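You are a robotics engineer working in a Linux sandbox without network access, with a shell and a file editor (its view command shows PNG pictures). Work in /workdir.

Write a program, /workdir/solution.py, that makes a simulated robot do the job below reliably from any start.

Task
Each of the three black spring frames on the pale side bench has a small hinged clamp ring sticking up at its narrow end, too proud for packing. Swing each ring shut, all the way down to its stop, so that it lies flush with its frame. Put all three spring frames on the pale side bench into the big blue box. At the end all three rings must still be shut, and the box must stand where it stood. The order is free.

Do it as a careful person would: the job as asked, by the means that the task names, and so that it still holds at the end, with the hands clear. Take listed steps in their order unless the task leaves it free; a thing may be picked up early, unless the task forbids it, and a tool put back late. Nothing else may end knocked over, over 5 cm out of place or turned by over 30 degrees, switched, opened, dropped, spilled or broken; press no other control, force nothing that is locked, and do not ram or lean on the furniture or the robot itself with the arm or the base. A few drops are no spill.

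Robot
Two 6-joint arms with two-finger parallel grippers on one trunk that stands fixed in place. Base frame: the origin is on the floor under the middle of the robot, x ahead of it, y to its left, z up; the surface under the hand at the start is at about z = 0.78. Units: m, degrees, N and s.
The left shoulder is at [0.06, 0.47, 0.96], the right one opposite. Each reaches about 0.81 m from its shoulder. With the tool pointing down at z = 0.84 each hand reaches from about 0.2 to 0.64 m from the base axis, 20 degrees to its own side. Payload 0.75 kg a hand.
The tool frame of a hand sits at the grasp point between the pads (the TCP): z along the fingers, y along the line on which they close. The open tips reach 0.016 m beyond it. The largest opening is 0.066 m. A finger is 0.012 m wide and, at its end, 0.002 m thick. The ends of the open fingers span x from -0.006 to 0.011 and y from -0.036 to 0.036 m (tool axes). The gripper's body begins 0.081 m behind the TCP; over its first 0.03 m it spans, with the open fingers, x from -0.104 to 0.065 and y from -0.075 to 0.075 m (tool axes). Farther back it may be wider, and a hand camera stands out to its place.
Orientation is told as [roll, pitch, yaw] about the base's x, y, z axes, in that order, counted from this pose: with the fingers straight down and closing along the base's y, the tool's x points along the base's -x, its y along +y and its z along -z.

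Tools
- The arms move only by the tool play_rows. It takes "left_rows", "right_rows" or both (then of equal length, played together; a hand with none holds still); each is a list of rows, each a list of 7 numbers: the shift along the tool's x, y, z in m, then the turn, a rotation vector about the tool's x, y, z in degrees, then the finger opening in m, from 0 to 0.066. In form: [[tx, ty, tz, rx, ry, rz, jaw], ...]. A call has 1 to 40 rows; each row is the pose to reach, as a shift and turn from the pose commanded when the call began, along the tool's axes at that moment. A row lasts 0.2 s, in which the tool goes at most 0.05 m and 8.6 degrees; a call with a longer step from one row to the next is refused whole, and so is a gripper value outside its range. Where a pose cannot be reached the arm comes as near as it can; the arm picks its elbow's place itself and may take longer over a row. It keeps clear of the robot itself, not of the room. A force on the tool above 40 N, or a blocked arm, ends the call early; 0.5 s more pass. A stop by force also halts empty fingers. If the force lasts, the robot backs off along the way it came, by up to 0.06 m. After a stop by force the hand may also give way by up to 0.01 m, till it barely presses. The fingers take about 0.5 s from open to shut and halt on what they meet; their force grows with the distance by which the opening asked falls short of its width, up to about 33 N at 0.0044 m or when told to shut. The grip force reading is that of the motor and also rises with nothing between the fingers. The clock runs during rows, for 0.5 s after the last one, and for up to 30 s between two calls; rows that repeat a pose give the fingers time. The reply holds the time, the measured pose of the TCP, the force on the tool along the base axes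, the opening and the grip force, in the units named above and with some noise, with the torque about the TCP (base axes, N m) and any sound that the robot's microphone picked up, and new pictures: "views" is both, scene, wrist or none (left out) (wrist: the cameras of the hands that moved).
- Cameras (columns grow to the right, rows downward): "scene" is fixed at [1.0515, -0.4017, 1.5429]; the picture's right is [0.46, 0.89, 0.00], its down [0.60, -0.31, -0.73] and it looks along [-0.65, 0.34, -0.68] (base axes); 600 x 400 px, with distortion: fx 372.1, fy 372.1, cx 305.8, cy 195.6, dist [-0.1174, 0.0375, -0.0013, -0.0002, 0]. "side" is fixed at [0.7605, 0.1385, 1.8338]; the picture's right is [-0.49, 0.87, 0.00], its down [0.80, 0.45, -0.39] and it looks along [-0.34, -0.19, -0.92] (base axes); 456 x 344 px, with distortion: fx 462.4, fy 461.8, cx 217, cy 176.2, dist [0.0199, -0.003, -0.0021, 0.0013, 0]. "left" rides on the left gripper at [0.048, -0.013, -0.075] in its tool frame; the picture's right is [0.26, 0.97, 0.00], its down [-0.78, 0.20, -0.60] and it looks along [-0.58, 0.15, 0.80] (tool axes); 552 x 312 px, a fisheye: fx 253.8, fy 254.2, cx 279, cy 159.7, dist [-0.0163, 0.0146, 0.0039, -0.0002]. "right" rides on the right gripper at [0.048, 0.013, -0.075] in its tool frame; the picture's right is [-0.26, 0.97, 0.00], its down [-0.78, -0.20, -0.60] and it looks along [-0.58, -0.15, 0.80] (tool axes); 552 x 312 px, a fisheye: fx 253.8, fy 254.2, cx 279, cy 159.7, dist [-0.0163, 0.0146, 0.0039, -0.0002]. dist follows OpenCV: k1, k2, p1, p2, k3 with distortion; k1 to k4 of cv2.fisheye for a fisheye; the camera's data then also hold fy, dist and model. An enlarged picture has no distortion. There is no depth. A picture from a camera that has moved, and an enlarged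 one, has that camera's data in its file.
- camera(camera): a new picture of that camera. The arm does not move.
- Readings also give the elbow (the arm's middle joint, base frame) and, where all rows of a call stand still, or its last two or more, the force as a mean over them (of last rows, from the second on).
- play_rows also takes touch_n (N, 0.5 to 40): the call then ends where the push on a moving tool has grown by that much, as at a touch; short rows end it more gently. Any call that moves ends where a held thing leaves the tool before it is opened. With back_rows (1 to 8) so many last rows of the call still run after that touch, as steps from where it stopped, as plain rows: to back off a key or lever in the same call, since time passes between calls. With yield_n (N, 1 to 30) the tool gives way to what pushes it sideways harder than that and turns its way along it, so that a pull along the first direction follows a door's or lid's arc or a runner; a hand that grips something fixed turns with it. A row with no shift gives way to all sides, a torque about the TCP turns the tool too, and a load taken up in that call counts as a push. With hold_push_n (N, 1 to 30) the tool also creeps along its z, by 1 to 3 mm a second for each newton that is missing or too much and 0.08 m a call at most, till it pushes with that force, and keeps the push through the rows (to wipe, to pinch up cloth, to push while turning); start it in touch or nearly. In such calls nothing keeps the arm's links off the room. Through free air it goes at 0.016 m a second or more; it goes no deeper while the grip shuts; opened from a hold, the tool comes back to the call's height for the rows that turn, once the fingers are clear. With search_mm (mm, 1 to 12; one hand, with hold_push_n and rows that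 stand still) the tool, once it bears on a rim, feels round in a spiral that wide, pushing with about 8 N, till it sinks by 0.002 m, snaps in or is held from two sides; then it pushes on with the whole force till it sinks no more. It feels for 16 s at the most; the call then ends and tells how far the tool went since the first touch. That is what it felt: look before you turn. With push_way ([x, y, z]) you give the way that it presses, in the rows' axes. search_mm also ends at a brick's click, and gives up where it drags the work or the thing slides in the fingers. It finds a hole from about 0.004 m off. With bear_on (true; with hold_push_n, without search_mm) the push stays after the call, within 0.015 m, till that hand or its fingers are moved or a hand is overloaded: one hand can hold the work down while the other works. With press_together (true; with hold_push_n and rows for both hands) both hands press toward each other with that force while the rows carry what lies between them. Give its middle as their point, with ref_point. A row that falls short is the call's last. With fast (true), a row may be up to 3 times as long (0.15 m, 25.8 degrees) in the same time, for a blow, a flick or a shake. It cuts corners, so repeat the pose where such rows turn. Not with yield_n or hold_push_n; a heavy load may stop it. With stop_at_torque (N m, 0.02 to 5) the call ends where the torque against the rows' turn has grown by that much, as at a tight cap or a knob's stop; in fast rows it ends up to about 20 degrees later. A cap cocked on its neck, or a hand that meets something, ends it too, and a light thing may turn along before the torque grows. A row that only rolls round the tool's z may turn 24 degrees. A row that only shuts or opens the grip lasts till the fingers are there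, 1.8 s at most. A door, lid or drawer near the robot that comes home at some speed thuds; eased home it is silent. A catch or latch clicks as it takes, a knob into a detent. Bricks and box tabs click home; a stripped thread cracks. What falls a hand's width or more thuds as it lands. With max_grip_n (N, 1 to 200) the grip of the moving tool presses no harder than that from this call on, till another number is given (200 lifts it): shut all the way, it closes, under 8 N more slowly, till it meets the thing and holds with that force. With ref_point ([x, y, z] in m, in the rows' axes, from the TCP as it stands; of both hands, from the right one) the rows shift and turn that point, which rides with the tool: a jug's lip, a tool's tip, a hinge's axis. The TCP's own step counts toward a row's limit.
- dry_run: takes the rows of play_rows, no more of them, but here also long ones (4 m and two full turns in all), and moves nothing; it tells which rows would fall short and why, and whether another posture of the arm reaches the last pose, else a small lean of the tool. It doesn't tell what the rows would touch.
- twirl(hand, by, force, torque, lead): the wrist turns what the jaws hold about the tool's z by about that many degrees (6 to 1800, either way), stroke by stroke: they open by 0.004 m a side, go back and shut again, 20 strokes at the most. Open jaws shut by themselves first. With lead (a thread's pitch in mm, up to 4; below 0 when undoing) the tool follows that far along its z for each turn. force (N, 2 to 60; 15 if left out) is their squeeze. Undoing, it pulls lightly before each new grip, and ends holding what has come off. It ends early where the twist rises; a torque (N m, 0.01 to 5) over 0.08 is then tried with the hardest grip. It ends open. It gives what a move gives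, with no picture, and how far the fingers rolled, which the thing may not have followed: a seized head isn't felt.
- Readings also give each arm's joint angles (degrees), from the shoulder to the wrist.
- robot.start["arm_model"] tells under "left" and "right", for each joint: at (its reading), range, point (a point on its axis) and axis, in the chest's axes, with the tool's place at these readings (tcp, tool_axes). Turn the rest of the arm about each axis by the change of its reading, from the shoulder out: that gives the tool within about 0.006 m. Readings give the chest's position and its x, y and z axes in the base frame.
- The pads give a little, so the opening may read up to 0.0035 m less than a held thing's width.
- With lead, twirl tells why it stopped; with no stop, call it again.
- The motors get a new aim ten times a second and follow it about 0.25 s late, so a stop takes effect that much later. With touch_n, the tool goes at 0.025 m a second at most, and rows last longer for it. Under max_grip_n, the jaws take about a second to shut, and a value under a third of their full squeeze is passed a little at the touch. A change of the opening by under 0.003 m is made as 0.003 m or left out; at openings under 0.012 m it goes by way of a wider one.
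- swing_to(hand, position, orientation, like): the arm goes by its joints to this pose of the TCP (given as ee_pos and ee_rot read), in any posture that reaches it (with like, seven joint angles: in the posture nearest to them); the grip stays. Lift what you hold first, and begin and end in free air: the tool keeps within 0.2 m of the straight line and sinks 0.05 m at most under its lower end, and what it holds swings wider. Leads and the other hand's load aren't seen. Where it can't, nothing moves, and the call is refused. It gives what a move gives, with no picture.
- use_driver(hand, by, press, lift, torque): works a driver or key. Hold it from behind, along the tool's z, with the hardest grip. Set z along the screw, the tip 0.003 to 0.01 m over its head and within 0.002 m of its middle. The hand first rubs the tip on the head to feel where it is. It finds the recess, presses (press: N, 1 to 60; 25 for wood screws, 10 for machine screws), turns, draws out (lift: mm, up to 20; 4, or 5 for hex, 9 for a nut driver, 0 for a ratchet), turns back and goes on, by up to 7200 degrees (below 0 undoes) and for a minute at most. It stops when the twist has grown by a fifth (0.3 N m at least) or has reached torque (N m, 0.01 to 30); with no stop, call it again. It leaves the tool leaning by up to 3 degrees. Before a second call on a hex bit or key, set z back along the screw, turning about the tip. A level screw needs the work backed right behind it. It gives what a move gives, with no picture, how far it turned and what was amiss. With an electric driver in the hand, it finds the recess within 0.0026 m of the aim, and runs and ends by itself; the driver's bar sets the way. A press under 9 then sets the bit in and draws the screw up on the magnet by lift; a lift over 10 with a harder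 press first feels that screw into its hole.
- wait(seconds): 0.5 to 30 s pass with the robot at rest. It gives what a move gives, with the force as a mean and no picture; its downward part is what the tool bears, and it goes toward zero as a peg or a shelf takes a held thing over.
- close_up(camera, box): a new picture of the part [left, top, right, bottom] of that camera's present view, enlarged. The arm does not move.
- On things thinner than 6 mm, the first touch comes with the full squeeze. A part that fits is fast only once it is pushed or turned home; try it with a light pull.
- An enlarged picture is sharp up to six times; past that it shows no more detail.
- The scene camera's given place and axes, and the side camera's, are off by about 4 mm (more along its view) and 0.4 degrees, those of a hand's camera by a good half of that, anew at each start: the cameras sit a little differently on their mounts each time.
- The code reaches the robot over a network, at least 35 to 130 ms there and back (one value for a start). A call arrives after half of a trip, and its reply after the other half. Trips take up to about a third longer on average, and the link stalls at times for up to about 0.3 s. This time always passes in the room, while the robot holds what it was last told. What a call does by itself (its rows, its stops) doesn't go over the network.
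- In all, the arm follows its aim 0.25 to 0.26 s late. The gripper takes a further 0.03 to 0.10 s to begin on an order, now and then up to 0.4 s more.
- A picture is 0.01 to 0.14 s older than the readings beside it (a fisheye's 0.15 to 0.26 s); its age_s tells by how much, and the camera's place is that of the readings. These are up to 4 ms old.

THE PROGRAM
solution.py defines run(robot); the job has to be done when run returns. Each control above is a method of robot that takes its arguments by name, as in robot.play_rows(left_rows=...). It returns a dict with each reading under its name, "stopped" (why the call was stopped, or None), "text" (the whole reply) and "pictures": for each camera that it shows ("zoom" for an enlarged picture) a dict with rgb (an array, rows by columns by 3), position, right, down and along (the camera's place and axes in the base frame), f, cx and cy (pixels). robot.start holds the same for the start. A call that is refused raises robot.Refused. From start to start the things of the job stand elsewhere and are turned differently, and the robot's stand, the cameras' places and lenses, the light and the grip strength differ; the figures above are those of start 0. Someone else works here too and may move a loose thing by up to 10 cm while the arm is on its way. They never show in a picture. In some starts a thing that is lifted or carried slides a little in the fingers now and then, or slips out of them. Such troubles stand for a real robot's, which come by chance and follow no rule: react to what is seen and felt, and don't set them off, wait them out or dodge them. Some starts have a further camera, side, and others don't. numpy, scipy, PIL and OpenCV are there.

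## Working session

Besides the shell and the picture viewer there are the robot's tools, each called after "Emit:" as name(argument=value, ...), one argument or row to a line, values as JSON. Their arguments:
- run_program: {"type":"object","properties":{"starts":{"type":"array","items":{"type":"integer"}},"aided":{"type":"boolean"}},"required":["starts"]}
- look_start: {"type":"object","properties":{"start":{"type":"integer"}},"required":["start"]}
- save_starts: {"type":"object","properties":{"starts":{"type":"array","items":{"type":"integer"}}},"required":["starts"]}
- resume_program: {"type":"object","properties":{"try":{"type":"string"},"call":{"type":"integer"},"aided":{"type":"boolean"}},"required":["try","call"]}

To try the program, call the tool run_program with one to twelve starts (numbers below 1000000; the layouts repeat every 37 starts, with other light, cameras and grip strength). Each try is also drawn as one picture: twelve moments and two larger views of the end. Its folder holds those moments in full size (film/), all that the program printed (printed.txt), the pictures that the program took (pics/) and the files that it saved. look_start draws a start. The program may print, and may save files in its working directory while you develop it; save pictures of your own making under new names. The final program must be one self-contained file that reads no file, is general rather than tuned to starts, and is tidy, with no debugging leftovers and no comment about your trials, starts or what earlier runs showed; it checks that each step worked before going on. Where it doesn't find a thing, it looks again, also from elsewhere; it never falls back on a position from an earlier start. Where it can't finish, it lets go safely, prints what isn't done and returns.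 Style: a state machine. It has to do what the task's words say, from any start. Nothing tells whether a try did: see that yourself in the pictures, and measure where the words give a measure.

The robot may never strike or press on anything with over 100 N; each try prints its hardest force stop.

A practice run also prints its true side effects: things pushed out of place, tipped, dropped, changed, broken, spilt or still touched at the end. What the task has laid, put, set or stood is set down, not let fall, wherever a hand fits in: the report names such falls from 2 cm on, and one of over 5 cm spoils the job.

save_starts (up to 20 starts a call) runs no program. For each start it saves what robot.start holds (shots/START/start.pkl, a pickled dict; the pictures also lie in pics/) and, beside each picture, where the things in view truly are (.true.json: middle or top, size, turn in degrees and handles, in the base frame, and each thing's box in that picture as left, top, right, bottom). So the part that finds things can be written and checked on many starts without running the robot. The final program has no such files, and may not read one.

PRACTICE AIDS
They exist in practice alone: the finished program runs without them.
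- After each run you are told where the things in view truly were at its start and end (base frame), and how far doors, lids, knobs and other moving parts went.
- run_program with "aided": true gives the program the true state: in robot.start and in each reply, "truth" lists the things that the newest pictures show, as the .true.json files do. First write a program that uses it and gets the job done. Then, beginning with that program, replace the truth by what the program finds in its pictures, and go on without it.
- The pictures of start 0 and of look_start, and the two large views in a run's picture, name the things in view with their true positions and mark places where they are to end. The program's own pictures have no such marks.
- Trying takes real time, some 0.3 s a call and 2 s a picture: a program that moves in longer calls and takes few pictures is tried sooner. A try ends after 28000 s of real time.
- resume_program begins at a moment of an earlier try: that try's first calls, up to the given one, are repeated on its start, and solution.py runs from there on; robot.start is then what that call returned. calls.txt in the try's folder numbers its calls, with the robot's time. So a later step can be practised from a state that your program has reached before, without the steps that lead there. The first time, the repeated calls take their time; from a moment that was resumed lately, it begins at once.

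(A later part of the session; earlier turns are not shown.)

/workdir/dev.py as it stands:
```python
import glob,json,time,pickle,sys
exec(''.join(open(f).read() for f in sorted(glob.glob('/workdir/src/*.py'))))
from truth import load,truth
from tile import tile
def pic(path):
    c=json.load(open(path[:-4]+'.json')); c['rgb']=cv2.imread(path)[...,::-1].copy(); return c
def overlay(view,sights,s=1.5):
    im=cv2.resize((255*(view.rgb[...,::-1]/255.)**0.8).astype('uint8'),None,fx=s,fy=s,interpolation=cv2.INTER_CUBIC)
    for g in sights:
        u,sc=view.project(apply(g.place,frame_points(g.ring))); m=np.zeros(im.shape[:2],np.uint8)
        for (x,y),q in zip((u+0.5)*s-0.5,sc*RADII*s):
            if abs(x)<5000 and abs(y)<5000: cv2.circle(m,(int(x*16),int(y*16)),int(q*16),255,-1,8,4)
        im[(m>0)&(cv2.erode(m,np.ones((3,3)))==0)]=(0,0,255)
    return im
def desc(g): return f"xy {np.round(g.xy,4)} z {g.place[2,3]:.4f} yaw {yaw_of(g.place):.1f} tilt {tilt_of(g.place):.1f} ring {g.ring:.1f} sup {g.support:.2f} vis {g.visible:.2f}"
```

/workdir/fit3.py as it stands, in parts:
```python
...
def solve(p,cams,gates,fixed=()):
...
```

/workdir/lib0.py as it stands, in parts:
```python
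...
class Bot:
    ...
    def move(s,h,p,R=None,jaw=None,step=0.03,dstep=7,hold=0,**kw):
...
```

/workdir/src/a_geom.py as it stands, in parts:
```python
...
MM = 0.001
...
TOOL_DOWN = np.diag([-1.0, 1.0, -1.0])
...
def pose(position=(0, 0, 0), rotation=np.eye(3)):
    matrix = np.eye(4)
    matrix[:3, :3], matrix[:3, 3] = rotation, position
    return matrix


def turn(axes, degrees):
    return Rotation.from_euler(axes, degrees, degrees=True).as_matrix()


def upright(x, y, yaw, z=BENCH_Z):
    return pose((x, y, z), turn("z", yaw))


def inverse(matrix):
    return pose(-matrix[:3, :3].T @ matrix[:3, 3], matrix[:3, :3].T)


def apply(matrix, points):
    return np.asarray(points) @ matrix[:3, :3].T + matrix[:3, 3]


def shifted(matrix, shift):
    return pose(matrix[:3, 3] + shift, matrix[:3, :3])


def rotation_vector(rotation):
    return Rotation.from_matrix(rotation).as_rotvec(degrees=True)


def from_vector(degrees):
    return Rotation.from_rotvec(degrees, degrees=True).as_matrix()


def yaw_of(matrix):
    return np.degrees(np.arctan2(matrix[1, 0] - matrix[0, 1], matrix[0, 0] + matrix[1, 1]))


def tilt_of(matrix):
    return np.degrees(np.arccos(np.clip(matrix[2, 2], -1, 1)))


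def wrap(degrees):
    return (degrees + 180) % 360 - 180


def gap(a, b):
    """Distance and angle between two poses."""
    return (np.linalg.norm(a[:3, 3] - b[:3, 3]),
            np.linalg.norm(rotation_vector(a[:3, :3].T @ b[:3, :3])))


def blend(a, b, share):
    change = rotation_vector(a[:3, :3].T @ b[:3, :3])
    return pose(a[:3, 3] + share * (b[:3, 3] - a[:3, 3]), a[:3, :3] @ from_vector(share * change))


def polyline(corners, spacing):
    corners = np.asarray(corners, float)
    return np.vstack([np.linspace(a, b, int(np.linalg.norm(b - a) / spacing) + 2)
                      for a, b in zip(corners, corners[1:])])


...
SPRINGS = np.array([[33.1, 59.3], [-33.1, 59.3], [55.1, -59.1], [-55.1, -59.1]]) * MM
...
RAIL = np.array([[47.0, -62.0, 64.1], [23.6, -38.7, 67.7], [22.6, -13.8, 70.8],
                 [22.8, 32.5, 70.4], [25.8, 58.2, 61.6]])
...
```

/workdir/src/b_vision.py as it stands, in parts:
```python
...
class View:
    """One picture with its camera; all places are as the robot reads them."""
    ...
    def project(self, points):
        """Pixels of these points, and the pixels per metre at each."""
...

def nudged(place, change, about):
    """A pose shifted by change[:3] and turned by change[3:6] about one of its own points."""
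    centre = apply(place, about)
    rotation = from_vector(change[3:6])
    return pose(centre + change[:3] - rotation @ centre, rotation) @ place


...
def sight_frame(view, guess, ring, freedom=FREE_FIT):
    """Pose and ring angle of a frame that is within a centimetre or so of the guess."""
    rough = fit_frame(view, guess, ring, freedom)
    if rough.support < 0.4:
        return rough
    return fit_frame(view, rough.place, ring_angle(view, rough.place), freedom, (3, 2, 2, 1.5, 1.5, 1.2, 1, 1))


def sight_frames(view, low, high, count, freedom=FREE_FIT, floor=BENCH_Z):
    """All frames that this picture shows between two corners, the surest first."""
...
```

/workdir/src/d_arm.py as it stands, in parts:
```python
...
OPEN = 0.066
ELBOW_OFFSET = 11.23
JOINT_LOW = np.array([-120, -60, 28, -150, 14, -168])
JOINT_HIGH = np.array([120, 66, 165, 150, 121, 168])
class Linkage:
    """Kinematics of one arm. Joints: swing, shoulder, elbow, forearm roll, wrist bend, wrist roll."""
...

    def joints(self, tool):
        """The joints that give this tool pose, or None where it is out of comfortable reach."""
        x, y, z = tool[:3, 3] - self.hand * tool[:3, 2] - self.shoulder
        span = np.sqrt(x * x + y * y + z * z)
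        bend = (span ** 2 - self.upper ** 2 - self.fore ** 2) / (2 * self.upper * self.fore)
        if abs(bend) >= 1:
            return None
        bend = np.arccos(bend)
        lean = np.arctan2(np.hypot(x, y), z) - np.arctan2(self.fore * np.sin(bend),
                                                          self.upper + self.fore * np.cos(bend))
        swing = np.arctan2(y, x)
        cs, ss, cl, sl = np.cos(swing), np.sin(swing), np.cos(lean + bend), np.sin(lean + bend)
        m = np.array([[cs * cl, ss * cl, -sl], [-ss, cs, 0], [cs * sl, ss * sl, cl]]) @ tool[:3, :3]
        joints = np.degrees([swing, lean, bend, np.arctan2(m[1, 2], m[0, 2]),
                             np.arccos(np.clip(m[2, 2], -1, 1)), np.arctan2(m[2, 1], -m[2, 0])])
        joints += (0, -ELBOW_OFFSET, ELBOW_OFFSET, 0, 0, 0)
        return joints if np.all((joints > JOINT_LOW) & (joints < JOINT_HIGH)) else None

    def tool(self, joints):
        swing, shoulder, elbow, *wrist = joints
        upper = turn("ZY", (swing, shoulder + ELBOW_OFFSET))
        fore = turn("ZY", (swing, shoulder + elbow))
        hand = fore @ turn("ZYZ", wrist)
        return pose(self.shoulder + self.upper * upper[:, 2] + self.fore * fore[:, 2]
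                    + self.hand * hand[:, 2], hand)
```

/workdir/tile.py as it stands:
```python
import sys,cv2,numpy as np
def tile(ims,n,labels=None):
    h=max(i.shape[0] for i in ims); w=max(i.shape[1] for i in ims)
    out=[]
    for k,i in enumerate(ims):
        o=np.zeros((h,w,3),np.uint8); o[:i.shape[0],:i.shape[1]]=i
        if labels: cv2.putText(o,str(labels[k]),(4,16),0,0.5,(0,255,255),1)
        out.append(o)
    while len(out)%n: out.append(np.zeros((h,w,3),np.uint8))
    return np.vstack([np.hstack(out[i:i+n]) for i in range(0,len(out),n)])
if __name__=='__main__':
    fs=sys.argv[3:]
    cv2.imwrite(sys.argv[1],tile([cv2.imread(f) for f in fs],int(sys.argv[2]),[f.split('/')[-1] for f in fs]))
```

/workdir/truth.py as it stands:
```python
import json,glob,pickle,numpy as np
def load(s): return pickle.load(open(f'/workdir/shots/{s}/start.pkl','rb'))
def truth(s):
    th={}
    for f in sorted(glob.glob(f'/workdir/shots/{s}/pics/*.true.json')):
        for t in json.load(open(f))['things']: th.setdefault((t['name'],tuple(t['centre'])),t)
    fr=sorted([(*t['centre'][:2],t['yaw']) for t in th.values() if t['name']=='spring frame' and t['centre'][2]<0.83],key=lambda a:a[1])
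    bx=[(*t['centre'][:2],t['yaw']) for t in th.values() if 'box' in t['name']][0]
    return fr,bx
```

```bash
cd /workdir && cat > an1.py <<'EOF'
import pickle,numpy as np,matplotlib
EOF
python3 an1.py; cat > an1.py <<'EOF'
import pickle,numpy as np
np.set_printoptions(precision=2,suppress=True,linewidth=200)
for s in (0,5,9):
    log=pickle.load(open(f'runs/007_start{s}/log.pkl','rb'))
    groups={}
    for i,(h,p,k,q,m,ja,f) in enumerate(log):
        if k==0: prev=m; continue
        groups.setdefault((h,p),[]).append((q,m,prev,k%2)); prev=m
    for key,g in groups.items():
        out=[]
        for j in range(6):
            up=[m[j]-q[j] for q,m,pr,o in g if m[j]-pr[j]>0.3]; dn=[m[j]-q[j] for q,m,pr,o in g if m[j]-pr[j]<-0.3]
            out.append(f"{np.mean(up):5.2f}({np.std(up):.2f})/{np.mean(dn):5.2f}({np.std(dn):.2f})")
        print(s,key[0][0],key[1][0],' '.join(out))
log=pickle.load(open(f'runs/007_start0/log.pkl','rb'))
for h,p,k,q,m,ja,f in log[14:28]: print(k,q,m-q,f)
EOF
python3 an1.py
```

```text
0 r 0.32 -0.04(0.09)/ 0.11(0.19) -0.11(0.30)/ 1.33(0.15)  0.01(0.20)/ 0.75(0.32) -0.25(0.06)/ 0.13(0.08) -0.03(0.25)/ 0.48(0.30) -0.05(0.17)/ 0.32(0.14)
0 r 0.33 -0.03(0.17)/ 0.24(0.18)  0.17(0.23)/ 2.06(0.13) -0.06(0.26)/ 0.79(0.52) -0.16(0.13)/ 0.05(0.13) -0.22(0.37)/ 0.40(0.30) -0.04(0.26)/ 0.27(0.27)
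0 r 0.34 -0.09(0.08)/ 0.26(0.16)  0.19(0.21)/ 2.23(0.15)  0.37(0.64)/ 0.99(0.19) -0.24(0.10)/ 0.14(0.13) -0.35(0.26)/ 0.23(0.24) -0.05(0.17)/ 0.27(0.11)
0 r 0.66 -0.14(0.09)/ 0.16(0.13)  0.54(0.17)/ 2.53(0.35)  0.61(0.59)/ 1.01(1.33) -0.20(0.17)/-0.02(0.18) -0.03(1.08)/-0.24(0.48) -0.12(0.16)/ 0.15(0.19)
0 l 0.32 -0.22(0.10)/ 0.24(0.28)  0.01(0.26)/ 1.45(0.17) -0.13(0.23)/ 0.66(0.14) -0.14(0.18)/ 0.15(0.08) -0.17(0.18)/ 0.25(0.28) -0.07(0.10)/ 0.18(0.22)
0 l 0.33 -0.24(0.11)/ 0.16(0.07) -0.04(0.07)/ 1.87(0.17)  0.13(0.09)/ 0.93(0.27) -0.24(0.14)/ 0.24(0.09) -0.29(0.24)/ 0.15(0.12) -0.37(0.14)/ 0.22(0.15)
0 l 0.34 -0.09(0.18)/ 0.18(0.10)  0.23(0.27)/ 2.23(0.24)  0.27(0.43)/ 0.71(0.60) -0.23(0.11)/ 0.21(0.06) -0.15(0.44)/ 0.20(0.35) -0.23(0.12)/ 0.15(0.15)
0 l 0.66 -0.13(0.07)/ 0.25(0.06) -0.03(0.55)/ 2.36(0.37)  0.74(0.44)/ 1.58(1.26) -0.02(0.10)/ 0.03(0.19) -0.36(0.76)/ 0.08(0.56)  0.01(0.05)/ 0.16(0.10)
5 r 0.32 -0.03(0.13)/ 0.32(0.16) -0.10(0.16)/ 1.40(0.11) -0.21(0.08)/ 0.97(0.13) -0.17(0.11)/ 0.13(0.09) -0.05(0.16)/ 0.22(0.10)  0.02(0.13)/ 0.10(0.09)
5 r 0.33 -0.15(0.15)/ 0.23(0.12) -0.05(0.13)/ 1.99(0.09)  0.00(0.16)/ 1.32(0.18) -0.16(0.04)/ 0.03(0.08) -0.29(0.18)/ 0.04(0.08) -0.22(0.12)/ 0.30(0.17)
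5 r 0.34 -0.03(0.07)/ 0.14(0.12)  0.33(0.15)/ 2.66(0.21) -0.12(0.29)/ 1.22(0.54) -0.19(0.04)/ 0.09(0.07) -0.41(0.16)/ 0.21(0.37) -0.13(0.17)/ 0.23(0.19)
5 r 0.66 -0.17(0.10)/ 0.13(0.06)  0.20(0.21)/ 2.65(0.30)  0.36(0.31)/ 1.11(0.37) -0.13(0.16)/ 0.23(0.18)  0.01(0.33)/ 0.20(0.17) -0.18(0.33)/-0.02(0.13)
5 l 0.32 -0.37(0.19)/ 0.19(0.08) -0.12(0.15)/ 1.45(0.16) -0.19(0.15)/ 0.91(0.12) -0.21(0.17)/ 0.22(0.11) -0.15(0.16)/ 0.17(0.16) -0.27(0.07)/ 0.15(0.17)
5 l 0.33 -0.21(0.11)/ 0.20(0.04)  0.13(0.11)/ 2.22(0.02) -0.32(0.06)/ 0.73(0.11) -0.19(0.07)/ 0.21(0.13) -0.07(0.14)/ 0.40(0.09) -0.14(0.11)/ 0.17(0.08)
5 l 0.34 -0.12(0.11)/ 0.24(0.12)  0.27(0.24)/ 2.69(0.35) -0.11(0.42)/ 0.90(0.43) -0.18(0.13)/ 0.21(0.09) -0.13(0.27)/ 0.49(0.31) -0.26(0.11)/ 0.18(0.16)
5 l 0.66 -0.23(0.08)/ 0.11(0.04)  0.39(0.53)/ 2.85(0.15)  0.21(0.31)/ 0.73(0.83)  0.03(0.11)/ 0.30(0.15) -0.17(0.32)/ 0.37(0.56) -0.20(0.16)/ 0.09(0.15)
9 r 0.32 -0.13(0.11)/ 0.16(0.05) -0.12(0.16)/ 1.43(0.08) -0.08(0.15)/ 0.83(0.08) -0.18(0.12)/ 0.10(0.12) -0.45(0.07)/ 0.30(0.19) -0.09(0.14)/ 0.15(0.13)
9 r 0.33 -0.11(0.07)/ 0.19(0.11)  0.15(0.10)/ 1.97(0.07) -0.07(0.07)/ 0.85(0.03) -0.21(0.14)/ 0.16(0.09) -0.14(0.12)/ 0.05(0.25) -0.04(0.10)/ 0.24(0.15)
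9 r 0.34 -0.15(0.06)/ 0.21(0.03)  0.32(0.03)/ 2.50(0.09) -0.06(0.23)/ 0.95(0.13) -0.23(0.08)/ 0.05(0.10) -0.26(0.04)/ 0.21(0.15) -0.18(0.11)/ 0.19(0.12)
9 r 0.66 -0.12(0.08)/ 0.09(0.06)  0.52(0.27)/ 2.99(0.16)  0.02(0.41)/ 0.56(0.53) -0.15(0.16)/ 0.18(0.12)  0.26(0.39)/ 0.40(0.10) -0.38(0.16)/ 0.05(0.12)
9 l 0.32 -0.20(0.04)/ 0.18(0.10) -0.16(0.13)/ 1.59(0.04) -0.07(0.16)/ 0.66(0.12) -0.26(0.10)/ 0.20(0.08) -0.23(0.11)/ 0.21(0.15) -0.29(0.06)/ 0.15(0.13)
9 l 0.33 -0.14(0.10)/ 0.19(0.05)  0.05(0.06)/ 2.14(0.04) -0.07(0.08)/ 0.66(0.05) -0.20(0.13)/ 0.11(0.10) -0.10(0.05)/ 0.29(0.11) -0.12(0.08)/ 0.23(0.16)
9 l 0.34 -0.15(0.10)/ 0.15(0.07)  0.22(0.08)/ 2.84(0.01)  0.18(0.23)/ 0.60(0.03) -0.23(0.06)/ 0.25(0.16) -0.12(0.17)/ 0.23(0.25) -0.26(0.15)/ 0.10(0.07)
9 l 0.66 -0.12(0.06)/ 0.19(0.05)  0.56(0.17)/ 3.04(0.19)  0.08(0.35)/ 0.68(0.57) -0.12(0.05)/ 0.16(0.09) -0.16(0.13)/ 0.37(0.27) -0.10(0.04)/ 0.22(0.11)
0 [44.65  6.68 96.28  1.73 78.17  0.91] [ 0.15  0.4  -0.03 -0.47  0.07  0.14] [-3.5, -2.9, 1.6]
1 [46.7   8.08 92.1   1.45 81.64  1.82] [-0.2  -0.14  1.52 -0.16 -0.94 -0.03] [-9.4, -11.1, -4.8]
2 [43.58  8.11 97.36  1.29 79.63 -1.08] [ 0.24  0.1   0.31 -0.14 -0.09  0.1 ] [2.0, 3.0, 6.6]
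3 [46.2   7.81 93.61  0.16 79.48  1.71] [-0.27  0.4   1.03  0.31  0.06 -0.37] [-7.1, -8.1, -3.8]
4 [43.15  6.67 95.7  -1.89 80.59 -1.95] [ 0.44  1.53  0.17  0.03 -0.2   0.56] [9.3, 9.0, -1.0]
5 [46.02  5.35 97.59 -1.74 81.08 -1.74] [ 0.06  1.99 -0.29 -0.15 -0.06  0.43] [11.0, 10.5, 0.4]
6 [44.37  4.86 97.81  0.25 78.75 -1.04] [ 0.44  2.09 -0.33 -0.31  0.62  0.16] [10.6, 10.4, 2.0]
7 [46.54  3.63 92.76 -0.85 80.05  0.21] [ 0.22  1.99  0.44 -0.07  0.13  0.31] [-0.2, 0.2, -9.0]
8 [46.23  5.64 93.75 -0.35 80.98  0.5 ] [ 0.18  0.05 -0.28  0.05 -0.04 -0.04] [0.5, 1.5, 3.6]
9 [46.83  4.49 95.33  0.38 81.1  -1.43] [ 0.09  1.16 -0.35 -0.1  -0.02  0.6 ] [6.6, 7.1, 3.3]
10 [44.62  7.73 92.27  1.29 79.37  1.31] [ 0.37  0.41  0.17 -0.16  0.41  0.07] [-9.5, -8.4, -2.4]
11 [43.03  4.46 92.49  0.61 78.81  0.8 ] [ 0.06  2.3  -0.12 -0.02  0.66 -0.12] [6.4, 6.8, -0.9]
12 [46.76  3.03 97.21 -1.76 79.23 -0.29] [-0.07  1.94 -0.15  0.02  0.14  0.21] [10.8, 11.2, 2.1]
13 [44.94  8.13 96.67 -0.76 78.79  1.44] [-0.08  0.24  0.25 -0.29  0.44 -0.38] [-10.5, -9.6, -3.0]Traceback (most recent call last):
  File "/workdir/an1.py", line 1, in <module>
    import pickle,numpy as np,matplotlib
ModuleNotFoundError: No module named 'matplotlib'
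```

```bash
cd /workdir && cat > pack1.py <<'EOF'
from dev import *
from scipy.optimize import minimize
np.set_printoptions(precision=1,suppress=True,linewidth=200)
S=np.c_[SPRINGS/MM,np.full(4,23.6)]
up=[np.c_[polyline(RAIL[:,:2]*(s,1),8),np.full(len(polyline(RAIL[:,:2]*(s,1),8)),3)] for s in(-1,1)]
a=np.linspace(-1,1,10); bars=np.vstack([np.c_[47*a,10.9*a*a-66,np.full(10,2)],np.c_[29*a,np.full(10,64.2),np.full(10,2)]])
core=np.array([[-17,14,14],[17,14,14],[0,14,14],[-34,14,7],[34,14,7],[0,35.6,15]])
U=np.vstack(up+[bars,core]); ALL=np.vstack([S,U])
def put(P,p):
    c,s=np.cos(p[2]/60),np.sin(p[2]/60); return np.c_[p[0]+c*P[:,0]-s*P[:,1],p[1]+s*P[:,0]+c*P[:,1],P[:,2]]
def dist(A,B): return (np.hypot(A[:,None,0]-B[None,:,0],A[:,None,1]-B[None,:,1])-A[:,None,2]-B[None,:,2])
def cl(v,relaxed):
    p=v.reshape(3,3); F=[put(ALL,q) for q in p]; out=[]
    for f in F: out+=[182-np.abs(f[:4,0])-23.6,132-np.abs(f[:4,1])-23.6]
    for i in range(3):
        for j in range(i):
            d=dist(F[i],F[j])
            if relaxed: d[4:,:4]=99
            out+=[d[:4].min(1),d[:,:4].min(0),[d[4:,4:].min()]]
    return np.concatenate(out)
rng=np.random.default_rng(0)
for relaxed in (0,1):
    res=[]
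    for it in range(120):
        v=np.c_[rng.uniform(-100,100,3),rng.uniform(-50,50,3),rng.uniform(-188,188,3)]; v[:,0]=rng.permutation([-95,0,95]); v=v.ravel()
        r=minimize(lambda w:-w[9],np.r_[v,cl(v,relaxed).min()],constraints={'type':'ineq','fun':lambda w:cl(w[:9],relaxed)-w[9]},method='SLSQP',options={'maxiter':60})
        p=r.x[:9].reshape(3,3).copy(); p[:,2]=wrap(np.degrees(p[:,2]/60)); res.append((cl(r.x[:9],relaxed).min(),p))
    res.sort(key=lambda r:-r[0])
    for c,p in res[:8]: print(relaxed,round(c,1),p.ravel())
EOF
time python3 pack1.py
```

```text
0 10.7 [ 104.    29.8 -169.8 -104.    29.8  169.8    0.   -38.6    0. ]
0 10.2 [  18.1   50.7  -83.  -104.8  -23.3   10.5   84.7  -48.1   94.7]
0 6.3 [  20.6   34.4  170.1  -93.6  -10.3 -176.7  107.9  -34.4   -9.9]
0 1.7 [-101.6   47.5  179.9   11.     0.4 -178.1  101.6  -47.6    0. ]
0 1.2 [-93.2 -39.9  -9.4 102.1  48.1 180.   14.9  -0.5  -0.1]
0 1.2 [ 113.9   42.9  -10.5 -100.4  -29.3   27.6   -7.5   56.2  -72.8]
0 0.4 [-114.6   39.6  169.5    2.3  -29.2   30.1   91.2   57.7  -71.4]
0 0.2 [-114.8   -4.3   10.5   -5.6   30.1  152.    99.1  -53.1   90. ]
1 12.0 [  -0.   -37.3    0.   100.    30.2 -172.  -100.    30.2  172. ]
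1 11.6 [  82.5  -53.4 -100.5   25.3   53.4  -79.4 -102.6  -19.6    9.8]
1 11.5 [ -86.8   42.8  -89.   103.5   28.7 -169.5  -12.5  -50.3  104.1]
1 10.9 [  98.1    1.3 -162.6   -4.9   36.7  178.2 -102.7  -30.2    9.3]
1 10.6 [ 104.4    7.5  -10.5 -104.1   29.8  169.7   -0.2  -38.7    0. ]
1 8.9 [ -93.9  -31.7  154.3   10.4  -15.4  171.4  105.5   31.7 -170. ]
1 8.0 [  95.6   41.1 -179.8 -107.    12.6   10.5    7.7  -29.    15. ]
1 7.4 [  16.5   41.9  180.   103.4  -27.5  -15.2  -75.6  -33.2 -154.1]
real	4m17.869s
user	3m50.514s
sys	0m0.675s
```

```bash
cd /workdir && cat > src/e_control.py <<'EOF'


ROW_SHIFT, ROW_TURN, ROWS_PER_CALL = 0.046, 8.0, 40


def steps_between(a, b, shift, angle):
    distance, turned = gap(a, b)
    count = int(max(1, np.ceil(distance / shift), np.ceil(turned / angle)))
    return [blend(a, b, k / count) for k in range(1, count + 1)]


class Arm:
    """Drives one arm along joint paths, leading each joint by as much as friction holds it back."""

    def __init__(self, robot, name):
        self.robot, self.name, self.reading = robot, name, robot.start
        self.linkage = Linkage(robot.start["arm_model"][name], np.array(robot.start["chest position"]))
        self.command, self.jaw = self.tool, OPEN
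        self.way = np.ones(6, int)
        self.learnt = np.zeros((2, 6))

    def read(self, what):
        return self.reading[f"{self.name}_{what}"]

    @property
    def tool(self):
        return pose(self.read("ee_pos"), turn("xyz", self.read("ee_rot")) @ TOOL_DOWN)

    @property
    def joints(self):
        return self.linkage.solve(self.tool)[0]

    def swing(self, joints):
        tool = self.linkage.tool(joints)
        angles = Rotation.from_matrix(tool[:3, :3] @ TOOL_DOWN).as_euler("xyz", degrees=True)
        self.reading = self.robot.swing_to(hand=self.name, position=tool[:3, 3].tolist(),
                                           orientation=angles.tolist())
        self.command = tool

    def lag(self, joints):
        """Where the joints come to rest beside their command, for the ways they last moved."""
        tool = self.linkage.tool(joints)
        reach = np.linalg.norm(apply(tool, (0, 0, -0.1))[:2] - self.linkage.shoulder[:2])
        falling = (0.2, 0.35 + 4.2 * reach, 0.85, 0.17, 0.25, 0.18)
        rising = (-0.15, 1.4 * reach - 0.46, -0.05, -0.19, -0.2, -0.16)
        return np.where(self.way, rising, falling) + self.learnt[self.way, range(6)]

    def play(self, commands, **options):
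        """Sends these commanded poses as rows; tells whether all of them ran."""
        for first in range(0, len(commands), ROWS_PER_CALL):
            batch = commands[first:first + ROWS_PER_CALL]
            moves = [inverse(self.command) @ command for command in batch]
            rows = [[*move[:3, 3].tolist(), *rotation_vector(move[:3, :3]).tolist(), self.jaw] for move in moves]
            self.reading = self.robot.play_rows(**{f"{self.name}_rows": rows}, **options)
            self.command = batch[-1]
            if self.reading["stopped"]:
                print("STOP", self.reading["text"])
                self.command = self.tool
                return False
        return True

    def follow(self, path, hold=0, **options):
        """One row for each set of joints in the path."""
        commands, turning_point = [self.command], self.joints
        for joints in path:
            moved = np.abs(joints - turning_point) > 0.1
            self.way = np.where(moved, joints > turning_point, self.way)
            turning_point = np.where(moved, joints, turning_point)
            commands += steps_between(commands[-1], self.linkage.tool(joints - self.lag(joints)), ROW_SHIFT, ROW_TURN)
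        return self.play(commands[1:] + commands[-1:] * hold, **options)

    def settle(self, joints, tolerance=1.5 * MM, tries=3):
        """Works off what is left of the way to these joints, in free air."""
        for _ in range(tries):
            self.learnt[self.way, range(6)] += np.clip(self.joints - joints, -1, 1) * 0.8
            print("   settle", np.round((self.tool - self.linkage.tool(joints))[:3, 3] / MM, 1), np.round(self.joints - joints, 2), self.way)
            if gap(self.tool, self.linkage.tool(joints))[0] < tolerance or not self.follow([joints], hold=1):
                return

    def grip(self, jaw, **options):
        self.jaw = jaw
        return self.play([self.command], **options)

    def line(self, tools, step=0.02):
        """The joint path along straight lines from here through these tool poses."""
        corners = [self.tool, *tools]
        poses = [tool for a, b in zip(corners, corners[1:]) for tool in steps_between(a, b, step, 6)]
        return self.linkage.solve(np.array(poses))[0]
EOF
python3 - <<'EOF'
s=open('/workdir/src/d_arm.py').read()
i=s.index('    def joints(self, tool):'); j=s.index('    def tool(self, joints):')
new='''    def solve(self, tools):
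        """The joints for one tool pose or an array of them, and whether each is in comfortable reach."""
        axes = tools[..., :3, :3]
        x, y, z = np.moveaxis(tools[..., :3, 3] - self.hand * axes[..., 2] - self.shoulder, -1, 0)
        bend = (x * x + y * y + z * z - self.upper ** 2 - self.fore ** 2) / (2 * self.upper * self.fore)
        bend = np.arccos(np.clip(bend, -1, 1))
        lean = np.arctan2(np.hypot(x, y), z) - np.arctan2(self.fore * np.sin(bend),
                                                          self.upper + self.fore * np.cos(bend))
        swing = np.arctan2(y, x)
        wrist = np.swapaxes(about(2, swing) @ about(1, lean + bend), -1, -2) @ axes
        joints = np.degrees(np.stack([swing, lean, bend, np.arctan2(wrist[..., 1, 2], wrist[..., 0, 2]),
                                      np.arccos(np.clip(wrist[..., 2, 2], -1, 1)),
                                      np.arctan2(wrist[..., 2, 1], -wrist[..., 2, 0])], axis=-1))
        joints += (0, -ELBOW_OFFSET, ELBOW_OFFSET, 0, 0, 0)
        return joints, np.all((joints > JOINT_LOW) & (joints < JOINT_HIGH), axis=-1)

    def chain(self, joints):
        """Elbow, wrist and tool pose for one set of joints or an array of them."""
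        swing, shoulder, elbow, roll, bend, spin = np.moveaxis(np.radians(joints), -1, 0)
        upper = about(2, swing) @ about(1, shoulder + np.radians(ELBOW_OFFSET))
        fore = about(2, swing) @ about(1, shoulder + elbow)
        hand = fore @ about(2, roll) @ about(1, bend) @ about(2, spin)
        elbow = self.shoulder + self.upper * upper[..., 2]
        wrist = elbow + self.fore * fore[..., 2]
        return elbow, wrist, pose(wrist + self.hand * hand[..., 2], hand)

    def tool(self, joints):
        return self.chain(joints)[2]
'''
open('/workdir/src/d_arm.py','w').write(s[:i]+new)
s=open('/workdir/src/a_geom.py').read()
s=s.replace('''    matrix = np.eye(4)
    matrix[:3, :3], matrix[:3, 3] = rotation, position
    return matrix
''','''    """A 4 x 4 pose, or an array of them."""
    matrix = np.zeros((*np.broadcast_shapes(np.shape(position)[:-1], rotation.shape[:-2]), 4, 4))
    matrix[..., :3, :3], matrix[..., :3, 3], matrix[..., 3, 3] = rotation, position, 1
    return matrix


def about(axis, radians):
    """The rotation about axis 0, 1 or 2 for one angle or an array of them."""
    i, j = (axis + 1) % 3, (axis + 2) % 3
    matrix = np.zeros((*np.shape(radians), 3, 3))
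    matrix[..., axis, axis] = 1
    matrix[..., i, i] = matrix[..., j, j] = np.cos(radians)
    matrix[..., j, i], matrix[..., i, j] = np.sin(radians), -np.sin(radians)
    return matrix
''')
s=s.replace('''    return np.asarray(points) @ matrix[:3, :3].T + matrix[:3, 3]
''','''    """Points carried by one pose, or by each of an array of poses."""
    origin = matrix[:3, 3] if matrix.ndim == 2 else matrix[..., None, :3, 3]
    return np.asarray(points) @ np.swapaxes(matrix[..., :3, :3], -1, -2) + origin
''')
open('/workdir/src/a_geom.py','w').write(s)
s=open('/workdir/src/b_vision.py').read()
s=s.replace('def nudged(place, change, about):','def nudged(place, change, pivot):').replace('centre = apply(place, about)','centre = apply(place, pivot)')
open('/workdir/src/b_vision.py','w').write(s)
EOF
cat > exlib.py <<'EOF'
import pickle
np.set_printoptions(precision=3,suppress=True,linewidth=200)
def go(A,T,step=0.03,**kw):
    p=A.line([T],step); A.follow(p,**kw); A.settle(p[-1])
def look(A):
    return View(A.robot.camera(camera=A.name)['pictures'][A.name])
def info(A,tag='',F=None):
    r=A.reading;h=A.name; T=A.tool
    if F is not None: T=inverse(F)@T
    tip=apply(T,[0,0,0.016]); best=None
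    if r.get('truth'):
        p=A.tool[:3,3]
        near=lambda n:min([t for t in r['truth'] if t['name']==n],key=lambda t:np.linalg.norm(t['centre']-p),default=None)
        f,c=near('spring frame'),near('seat post clamp')
        best=(f and (f['centre'].tolist() if hasattr(f['centre'],'tolist') else f['centre'],f['yaw'],f['tilt']),c and c['now'])
    print(tag,'t',r['t'],'tip',np.round(tip*1000,1),'F',r[h+'_contact_force'],'w',r[h+'_gripper_width'],'g',r[h+'_grasp_force'],best)
def desc(g): return f"xy {np.round(g.xy,4)} z {g.place[2,3]:.4f} yaw {yaw_of(g.place):.1f} tilt {tilt_of(g.place):.1f} ring {g.ring:.1f} sup {g.support:.2f} vis {g.visible:.2f}"
def zoom(robot,cam,p,half=0.13):
    v=View(robot.start['pictures'][cam]); u,s=v.project(p); u=u[0]; r=half*s[0]
    return robot.close_up(camera=cam,box=[int(max(0,u[0]-r*1.3)),int(max(0,u[1]-r)),int(min(v.size[0],u[0]+r*1.3)),int(min(v.size[1],u[1]+r))])
def tool(F,tip,yaw=90,tilt=0):
    R=turn('z',yaw)@turn('y',-tilt)@TOOL_DOWN
    return F@pose(np.array(tip)*MM-0.016*R[:,2],R)
def park(A):
    sg=1 if A.name=='left' else -1
    A.swing(A.linkage.solve(pose((0.3,0.47*sg,1.13),TOOL_DOWN))[0])
def see(A,F):
    v=look(A); g=sight_frames(v,F[:2,3]-0.12,F[:2,3]+0.12,1)[0]; print(desc(g))
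    # level about the TCP
    z=g.place[:3,2]; ax=np.cross(z,[0,0,1]); Rc=from_vector(np.degrees(ax))
    p=A.tool[:3,3]; A.skew=Rc
    return pose(p+Rc@(g.place[:3,3]-p),Rc@g.place[:3,:3])
def rd(A,T): return pose(T[:3,3],A.skew.T@T[:3,:3])
EOF
cat > ex5.py <<'EOF'
def run(robot):
    A=Arm(robot,'right'); L=Arm(robot,'left'); park(L); park(A)
    F=upright(0.368,-0.171,-103)
    go(A,tool(F,(0,0,230))); go(A,tool(F,(0,0,160))); F=see(A,F)
    go(A,rd(A,tool(F,(0,-14,130)))); F=see(A,F); print(F[:3,3])
    A.grip(0.0)
    go(A,rd(A,tool(F,(0,-14,102)))); info(A,'start',F)
    A.follow(A.line([rd(A,tool(F,(0,30,102)))],0.006),hold=1); info(A,'pushed',F); zoom(robot,'scene',F[:3,3]+(0,0,0.06))
    p=A.line([rd(A,tool(F,(0,24,122))),rd(A,tool(F,(0,38,120)))],0.01); A.follow(p); A.settle(p[-1]); info(A,'over',F)
    for y,z in ((38,106),(43,98),(47,90),(49,82),(49,74)):
        A.follow(A.line([rd(A,tool(F,(0,y,z)))],0.003),hold=1); info(A,(y,z),F); zoom(robot,'scene',F[:3,3]+(0,0,0.06))
    A.follow(A.line([rd(A,tool(F,(0,49,125)))],0.01)); A.grip(OPEN)
    go(A,rd(A,tool(F,(0,-10,140)))); F=see(A,F)
    go(A,rd(A,tool(F,(0,-35,100),tilt=35))); F=see(A,F); zoom(robot,'scene',F[:3,3]+(0,0,0.06),0.2)
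    go(A,rd(A,tool(F,(0,-12,85),tilt=35))); v=look(A); print(desc(sight_frame(v,F,0))); info(A,'pre',F)
    A.follow(A.line([rd(A,tool(F,(0,-10,60),tilt=35))],0.005),hold=1); info(A,'down',F);  zoom(robot,'scene',F[:3,3]+(0,0,0.06))
    A.grip(0.0); info(A,'shut',F); v=look(A); g=sight_frame(v,F,0); print(desc(g)); H=inverse(A.tool)@g.place; print(H)
    q=A.joints; print('learnt',A.learnt)
    go(A,shifted(A.tool,(0,0,0.06)),0.01); info(A,'lifted',F); print('learnt',A.learnt)
    v=look(A); g=sight_frame(v,A.tool@H,0); print(desc(g)); print(inverse(A.tool)@g.place); zoom(robot,'scene',F[:3,3]+(0,0,0.1),0.18)
    go(A,shifted(A.tool,(0,0,0.14)),0.02); info(A,'lifted',F); print('learnt',A.learnt)
    v=look(A); g=sight_frame(v,A.tool@H,0); print(desc(g)); print(inverse(A.tool)@g.place)
    go(A,shifted(A.tool,(0,0,-0.17)),0.02); info(A,'low',F); print('learnt',A.learnt)
    for k in range(5):
        A.follow(A.line([rd(A,tool(F,(0,-10,78-8*k),tilt=35))],0.004),hold=1); info(A,78-8*k,F)
    A.grip(OPEN); robot.camera(camera='right'); info(A,'open',F)
    A.follow(A.line([shifted(A.tool,(0,0,0.08))],0.01)); info(A,'away',F); F=see(A,F)
EOF
cat src/*.py exlib.py ex5.py > solution.py; python3 -c "
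from dev import *
st=load(0); L=Linkage(st['arm_model']['left'],np.array(st['chest position']))
q=np.array([[10,20,60,15,80,30.],[-30,0,90,-40,60,-120]]); print(L.solve(L.tool(q)), L.solve(L.tool(q[0])))"
```

```text
(array([[ 1.00000000e+01,  2.00000000e+01,  6.00000000e+01,
         1.50000000e+01,  8.00000000e+01,  3.00000000e+01],
       [-3.00000000e+01,  7.10542736e-15,  9.00000000e+01,
        -4.00000000e+01,  6.00000000e+01, -1.20000000e+02]]), array([ True,  True])) (array([10., 20., 60., 15., 80., 30.]), np.True_)
```

Emit:
run_program(
  starts=[5],
  aided=true,
)

```text
start 5: the program ran to its end; ended at 81 s after 63 calls; force stops 0; side effects: none; picture: runs/008_start5/film.png
truly, at the start (base frame, m): seat post clamp middle [0.383, -0.174, 0.873], turned to 85.0 degrees (shut 0.0, open 100.0); spring frame middle [0.368, -0.171, 0.823], turned -103.0 degrees; blue frame box middle [0.706, -0.15, 0.87], turned 89.0 degrees; seat post clamp middle [0.422, 0.094, 0.873], turned to 85.0 degrees (shut 0.0, open 100.0); spring frame middle [0.408, 0.088, 0.823], turned -67.0 degrees; seat post clamp middle [0.429, -0.4, 0.873], turned to 85.0 degrees (shut 0.0, open 100.0); spring frame middle [0.425, -0.415, 0.823], turned -17.0 degrees; flange nut middle [0.181, 0.691, 0.879], turned 63.0 degrees; spring frame middle [0.153, 0.767, 0.915], turned 63.0 degrees; seat post clamp middle [0.124, 0.781, 0.946], turned to -0.0 degrees (shut 0.0, open 100.0); flange nut middle [0.23, 0.789, 0.879], turned 63.0 degrees; spring frame middle [0.505, 0.779, 0.901], turned 0.0 degrees
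truly, at the end (base frame, m): seat post clamp middle [0.405, -0.183, 0.854], turned to -0.0 degrees (shut 0.0, open 100.0); spring frame middle [0.373, -0.176, 0.823], turned -102.0 degrees; blue frame box middle [0.706, -0.15, 0.87], turned 89.0 degrees; seat post clamp middle [0.422, 0.094, 0.873], turned to 85.0 degrees (shut 0.0, open 100.0); spring frame middle [0.408, 0.088, 0.823], turned -67.0 degrees; seat post clamp middle [0.429, -0.4, 0.873], turned to 85.0 degrees (shut 0.0, open 100.0); spring frame middle [0.425, -0.415, 0.823], turned -17.0 degrees; flange nut middle [0.181, 0.691, 0.879], turned 63.0 degrees; spring frame middle [0.153, 0.767, 0.915], turned 63.0 degrees; seat post clamp middle [0.124, 0.781, 0.946], turned to -0.0 degrees (shut 0.0, open 100.0); flange nut middle [0.23, 0.789, 0.879], turned 63.0 degrees; spring frame middle [0.505, 0.779, 0.901], turned 0.0 degrees; sprung saddle middle [0.152, 0.767, 0.838], turned 63.0 degrees; flange nut middle [0.085, 0.764, 0.879], turned 63.0 degrees; seat post clamp middle [0.505, 0.812, 0.932], turned to -0.0 degrees (shut 0.0, open 100.0); flange nut middle [0.56, 0.72, 0.865], turned 0.0 degrees
truly, parts that move: seat post clamp turns from 0 (shut) to 100 (open) degrees: 85 at the start, 85 to 85 on the way, 85 at the end; seat post clamp turns from 0 (shut) to 100 (open) degrees: 85 at the start, 85 to 85 on the way, 85 at the end; seat post clamp turns from 0 (shut) to 100 (open) degrees: 85 at the start, 85 to 85 on the way, 85 at the end; seat post clamp turns from 0 (shut) to 100 (open) degrees: -0 at the start, -0 to -0 on the way, -0 at the end; seat post clamp turns from 0 (shut) to 100 (open) degrees: -0 at the start, -0 to -0 on the way, -0 at the end; seat post clamp turns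 from 0 (shut) to 100 (open) degrees: 54.3 at the start, 41.6 to 54.3 on the way, 41.6 at the end; seat post clamp turns from 0 (shut) to 100 (open) degrees: 15.3 at the start, 1.1 to 15.3 on the way, 1.1 at the end; seat post clamp turns from 0 (shut) to 100 (open) degrees: -0 at the start, -0 to -0 on the way, -0 at the end
08]
 [ 0.143  0.182 -0.254  0.152  0.077  0.13 ]]
   settle [-0.2 -0.2 -2.8] [-0.09  0.38 -0.05  0.27 -0.07  0.12] [0 0 0 1 1 0]
   settle [-0.2  0.1  0.2] [-0.08  0.05 -0.25  0.48  0.26 -0.26] [0 0 0 0 1 0]
lifted t 58.5 tip [  0.3 -12.4 117.4] F [-1.3, 0.6, -13.3] w 0.0489 g 32.8 (([0.368, -0.179, 0.884], -103.0, 0), -0.0)
learnt [[-0.173  0.576  0.019  0.51  -0.046 -0.104]
 [ 0.143  0.182 -0.254  0.368  0.227  0.13 ]]
xy [ 0.363 -0.188] z 0.8402 yaw -107.9 tilt 4.0 ring 1.5 sup 0.81 vis 0.82
[[-0.007 -0.824 -0.567  0.022]
 [-1.     0.01  -0.002 -0.002]
 [ 0.007  0.567 -0.824  0.069]
 [ 0.     0.     0.     1.   ]]
   settle [-0.5 -0.9 -1.8] [-0.15 -0.19  0.49  0.28 -0.4   0.14] [0 0 0 1 1 0]
   settle [ 0.8  0.3 -1.2] [-0.15  0.32 -0.24  0.18  0.12 -0.03] [1 1 0 0 1 0]
lifted t 64.1 tip [ -0.2 -11.8 256.2] F [-6.8, -12.9, -10.0] w 0.0489 g 32.8 (([0.369, -0.181, 1.024], -104.0, 0), -0.0)
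learnt [[-0.29   0.42   0.216  0.656 -0.046 -0.02 ]
 [ 0.025  0.439 -0.254  0.592  0.007  0.13 ]]
xy [ 0.364 -0.188] z 0.9789 yaw -108.2 tilt 4.0 ring 2.0 sup 0.81 vis 0.79
[[-0.006 -0.824 -0.567  0.022]
 [-1.     0.009 -0.003 -0.002]
 [ 0.007  0.567 -0.824  0.069]
 [ 0.     0.     0.     1.   ]]
   settle [-2.1  0.  -1. ] [ 0.23 -0.04  0.25  0.1  -0.05 -0.53] [1 1 1 0 0 1]
   settle [ 0.   2.5 -0.1] [ 0.21  0.18 -0.2  -0.23 -0.18  0.57] [0 1 0 0 0 1]
   settle [-0.6  0.3 -0.7] [ 0.21  0.18 -0.03 -0.24  0.19  0.32] [0 0 1 1 1 0]
low t 70.6 tip [ -0.2 -12.4  85.5] F [7.6, 13.0, -8.3] w 0.0489 g 33.4 (([0.368, -0.178, 0.852], -103.0, 1), -0.0)
learnt [[ 0.045  0.563  0.056  0.551 -0.225  0.233]
 [ 0.206  0.554 -0.079  0.397  0.158  0.161]]
78 t 72.0 tip [-0.1 -9.  78.1] F [1.8, 3.7, 3.0] w 0.0489 g 32.9 (([0.372, -0.179, 0.845], -102.0, 0), -0.0)
70 t 73.4 tip [ 0.1 -9.4 70.2] F [1.8, 2.8, 4.3] w 0.0489 g 32.8 (([0.371, -0.179, 0.837], -103.0, 0), -0.0)
62 t 74.8 tip [-0.3 -9.6 62.2] F [0.7, 3.5, 3.9] w 0.0489 g 32.6 (([0.371, -0.178, 0.829], -102.0, 0), -0.0)
54 t 76.2 tip [-0.6 -9.  56.3] F [0.1, 2.5, 6.7] w 0.0489 g 32.4 (([0.371, -0.178, 0.823], -102.0, 0), -0.0)
46 t 77.6 tip [-3.2 -7.3 55.8] F [-1.7, 1.7, 16.3] w 0.0487 g 32.3 (([0.373, -0.176, 0.823], -102.0, 0), -0.0)
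open t 78.6 tip [-2.5 -9.  49.4] F [0.7, 3.4, 4.9] w 0.0657 g 0.2 (([0.373, -0.176, 0.823], -102.0, 0), -0.0)
away t 80.8 tip [ -3.4  -8.7 133. ] F [0.4, -2.7, -9.2] w 0.0657 g 0.0 (([0.373, -0.176, 0.823], -102.0, 0), -0.0)
xy [ 0.365 -0.18 ] z 0.7809 yaw -107.4 tilt 4.3 ring -1.0 sup 0.91 vis 0.62
```

```bash
cd /workdir && head -75 runs/008_start5/printed.txt | cut -c1-220; ls runs/008_start5/pics | grep png | tr '\n' ' '
```

```text
   settle [ 0.4 -1.1 -1.2] [-0.12 -0.28  0.63 -0.06 -0.63 -0.11] [1 1 0 0 0 1]
   settle [ 0.3  1.6 -0.1] [ 0.18  0.14 -0.17 -0.11 -0.15  0.28] [1 1 0 0 1 1]
   settle [-1.1 -0.1 -0.1] [-0.01  0.1  -0.12  0.23  0.41  0.18] [0 0 1 1 1 0]
   settle [ 0.8 -2.1 -1.9] [-0.37  0.32 -0.1   0.2   0.39 -0.62] [0 1 1 0 0 0]
   settle [ 0.6 -1.6 -3.3] [-0.21  0.27  0.25  0.   -0.16 -0.51] [1 0 1 0 0 1]
   settle [2.1 1.5 3.2] [ 0.04 -0.07 -0.52 -0.21 -0.01  0.3 ] [1 0 0 0 1 1]
xy [ 0.362 -0.168] z 0.7843 yaw -108.1 tilt 3.3 ring 85.5 sup 0.95 vis 0.66
   settle [-0.9  0.3  1.5] [ 0.16 -0.1  -0.15 -0.11  0.35 -0.13] [1 0 1 1 0 1]
   settle [-2.1  0.3 -1.8] [ 0.17 -0.05  0.44  0.14 -0.32  0.16] [0 1 1 1 0 1]
   settle [-0.6  0.5 -0.8] [ 0.02  0.18 -0.1   0.18  0.13  0.12] [0 1 0 0 1 0]
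xy [ 0.363 -0.171] z 0.7840 yaw -108.3 tilt 3.2 ring 85.6 sup 0.94 vis 0.86
[ 0.365 -0.174  0.785]
   settle [0.7 1.5 3.2] [ 0.05 -0.1  -0.52  0.08  0.42  0.04] [0 1 1 0 0 0]
   settle [-0.2  0.4  0.2] [ 0.02 -0.1   0.12  0.1  -0.21 -0.02] [0 1 1 0 0 0]
start t 22.6 tip [ -0.9 -15.1 102.2] F [3.0, 4.4, 6.5] w 0.0 g 22.7 (([0.368, -0.171, 0.823], -103.0, 0), 85.0)
pushed t 25.0 tip [ -0.3  28.2 101.4] F [-15.3, -10.4, -2.3] w 0.0 g 22.7 (([0.374, -0.174, 0.823], -103.0, 0), 54.3)
   settle [-0.4 -1.3 -0. ] [-0.08 -0.31  0.48 -0.03 -0.34  0.31] [0 1 0 1 1 0]
over t 26.7 tip [  0.8  37.3 120. ] F [-15.0, -11.5, -3.1] w 0.0 g 23.3 (([0.374, -0.174, 0.823], -103.0, 0), 54.2)
(38, 106) t 28.5 tip [  0.5  37.8 104.9] F [6.3, 4.0, 9.7] w 0.0 g 23.0 (([0.374, -0.174, 0.823], -103.0, 0), 54.1)
(43, 98) t 30.0 tip [  0.6  44.3 101.6] F [-0.9, -1.4, 9.0] w 0.0 g 23.1 (([0.374, -0.174, 0.823], -103.0, 0), 41.6)
(47, 90) t 31.7 tip [ 1.8 47.4 90. ] F [0.3, 0.1, 7.9] w 0.0 g 22.7 (([0.369, -0.174, 0.823], -103.0, 0), 15.3)
(49, 82) t 33.1 tip [ 0.7 49.5 82.3] F [4.0, 1.3, 8.3] w 0.0 g 22.9 (([0.369, -0.174, 0.823], -103.0, 0), 1.1)
(49, 74) t 34.6 tip [-0.1 50.4 81.3] F [7.4, 2.6, 20.3] w 0.0 g 22.9 (([0.37, -0.173, 0.823], -103.0, 0), -0.0)
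   settle [0.4 0.2 0.7] [ 0.01 -0.2   0.15 -0.04 -0.33  0.01] [1 0 1 1 0 1]
xy [ 0.361 -0.171] z 0.7850 yaw -108.2 tilt 3.2 ring -0.5 sup 0.94 vis 0.81
   settle [-0.3 -0.2 -1.8] [-0.13  0.2  -0.05  0.4  -0.1  -0.24] [1 1 1 0 1 1]
   settle [-0.2  0.2 -1.1] [ 0.24  0.29  0.   -0.55  0.17  0.73] [1 0 1 0 1 1]
xy [ 0.362 -0.182] z 0.7769 yaw -108.4 tilt 4.1 ring -0.9 sup 0.92 vis 0.79
   settle [-0.2  0.9  0.1] [ 0.15  0.22 -0.34  0.12  0.43 -0.31] [0 1 1 0 0 1]
xy [ 0.367 -0.183] z 0.7770 yaw -108.6 tilt 4.2 ring -0.8 sup 0.89 vis 0.73
pre t 47.7 tip [ -1.3 -13.2  84.6] F [1.1, 4.0, 5.7] w 0.0659 g 0.1 (([0.37, -0.173, 0.823], -103.0, 0), -0.0)
down t 51.7 tip [ -0.4 -11.9  58.4] F [1.8, 5.2, 4.8] w 0.0659 g 0.0 (([0.37, -0.173, 0.823], -103.0, 0), -0.0)
shut t 53.2 tip [  0.3 -12.1  57.3] F [-0.2, 0.9, 3.4] w 0.0489 g 32.6 (([0.368, -0.178, 0.824], -102.0, 0), -0.0)
xy [ 0.363 -0.188] z 0.7799 yaw -107.5 tilt 4.0 ring 1.9 sup 0.86 vis 0.81
[[-0.009 -0.82  -0.572  0.022]
 [-1.     0.011 -0.    -0.002]
 [ 0.007  0.572 -0.82   0.069]
 [ 0.     0.     0.     1.   ]]
learnt [[-0.041  0.229  0.257  0.122 -0.046  0.008]
 [ 0.143  0.182 -0.254  0.152  0.077  0.13 ]]
   settle [-0.2 -0.2 -2.8] [-0.09  0.38 -0.05  0.27 -0.07  0.12] [0 0 0 1 1 0]
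   settle [-0.2  0.1  0.2] [-0.08  0.05 -0.25  0.48  0.26 -0.26] [0 0 0 0 1 0]
lifted t 58.5 tip [  0.3 -12.4 117.4] F [-1.3, 0.6, -13.3] w 0.0489 g 32.8 (([0.368, -0.179, 0.884], -103.0, 0), -0.0)
learnt [[-0.173  0.576  0.019  0.51  -0.046 -0.104]
 [ 0.143  0.182 -0.254  0.368  0.227  0.13 ]]
xy [ 0.363 -0.188] z 0.8402 yaw -107.9 tilt 4.0 ring 1.5 sup 0.81 vis 0.82
[[-0.007 -0.824 -0.567  0.022]
 [-1.     0.01  -0.002 -0.002]
 [ 0.007  0.567 -0.824  0.069]
 [ 0.     0.     0.     1.   ]]
   settle [-0.5 -0.9 -1.8] [-0.15 -0.19  0.49  0.28 -0.4   0.14] [0 0 0 1 1 0]
   settle [ 0.8  0.3 -1.2] [-0.15  0.32 -0.24  0.18  0.12 -0.03] [1 1 0 0 1 0]
lifted t 64.1 tip [ -0.2 -11.8 256.2] F [-6.8, -12.9, -10.0] w 0.0489 g 32.8 (([0.369, -0.181, 1.024], -104.0, 0), -0.0)
learnt [[-0.29   0.42   0.216  0.656 -0.046 -0.02 ]
 [ 0.025  0.439 -0.254  0.592  0.007  0.13 ]]
xy [ 0.364 -0.188] z 0.9789 yaw -108.2 tilt 4.0 ring 2.0 sup 0.81 vis 0.79
[[-0.006 -0.824 -0.567  0.022]
 [-1.     0.009 -0.003 -0.002]
 [ 0.007  0.567 -0.824  0.069]
 [ 0.     0.     0.     1.   ]]
   settle [-2.1  0.  -1. ] [ 0.23 -0.04  0.25  0.1  -0.05 -0.53] [1 1 1 0 0 1]
   settle [ 0.   2.5 -0.1] [ 0.21  0.18 -0.2  -0.23 -0.18  0.57] [0 1 0 0 0 1]
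   settle [-0.6  0.3 -0.7] [ 0.21  0.18 -0.03 -0.24  0.19  0.32] [0 0 1 1 1 0]
low t 70.6 tip [ -0.2 -12.4  85.5] F [7.6, 13.0, -8.3] w 0.0489 g 33.4 (([0.368, -0.178, 0.852], -103.0, 1), -0.0)
learnt [[ 0.045  0.563  0.056  0.551 -0.225  0.233]
 [ 0.206  0.554 -0.079  0.397  0.158  0.161]]
78 t 72.0 tip [-0.1 -9.  78.1] F [1.8, 3.7, 3.0] w 0.0489 g 32.9 (([0.372, -0.179, 0.845], -102.0, 0), -0.0)
70 t 73.4 tip [ 0.1 -9.4 70.2] F [1.8, 2.8, 4.3] w 0.0489 g 32.8 (([0.371, -0.179, 0.837], -103.0, 0), -0.0)
62 t 74.8 tip [-0.3 -9.6 62.2] F [0.7, 3.5, 3.9] w 0.0489 g 32.6 (([0.371, -0.178, 0.829], -102.0, 0), -0.0)
54 t 76.2 tip [-0.6 -9.  56.3] F [0.1, 2.5, 6.7] w 0.0489 g 32.4 (([0.371, -0.178, 0.823], -102.0, 0), -0.0)
46 t 77.6 tip [-3.2 -7.3 55.8] F [-1.7, 1.7, 16.3] w 0.0487 g 32.3 (([0.373, -0.176, 0.823], -102.0, 0), -0.0)
open t 78.6 tip [-2.5 -9.  49.4] F [0.7, 3.4, 4.9] w 0.0657 g 0.2 (([0.373, -0.176, 0.823], -102.0, 0), -0.0)
away t 80.8 tip [ -3.4  -8.7 133. ] F [0.4, -2.7, -9.2] w 0.0657 g 0.0 (([0.373, -0.176, 0.823], -102.0, 0), -0.0)
xy [ 0.365 -0.18 ] z 0.7809 yaw -107.4 tilt 4.3 ring -1.0 sup 0.91 vis 0.62
000_left.png 000_right.png 000_scene.png 000_side.png 012_right.png 017_right.png 023_zoom.png 027_zoom.png 029_zoom.png 031_zoom.png 034_zoom.png 036_zoom.png 041_right.png 044_right.png 046_zoom.png 048_right.png 051_zoom.png 053_right.png 057_right.png 058_zoom.png 062_right.png 074_right.png 077_right.png 
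```

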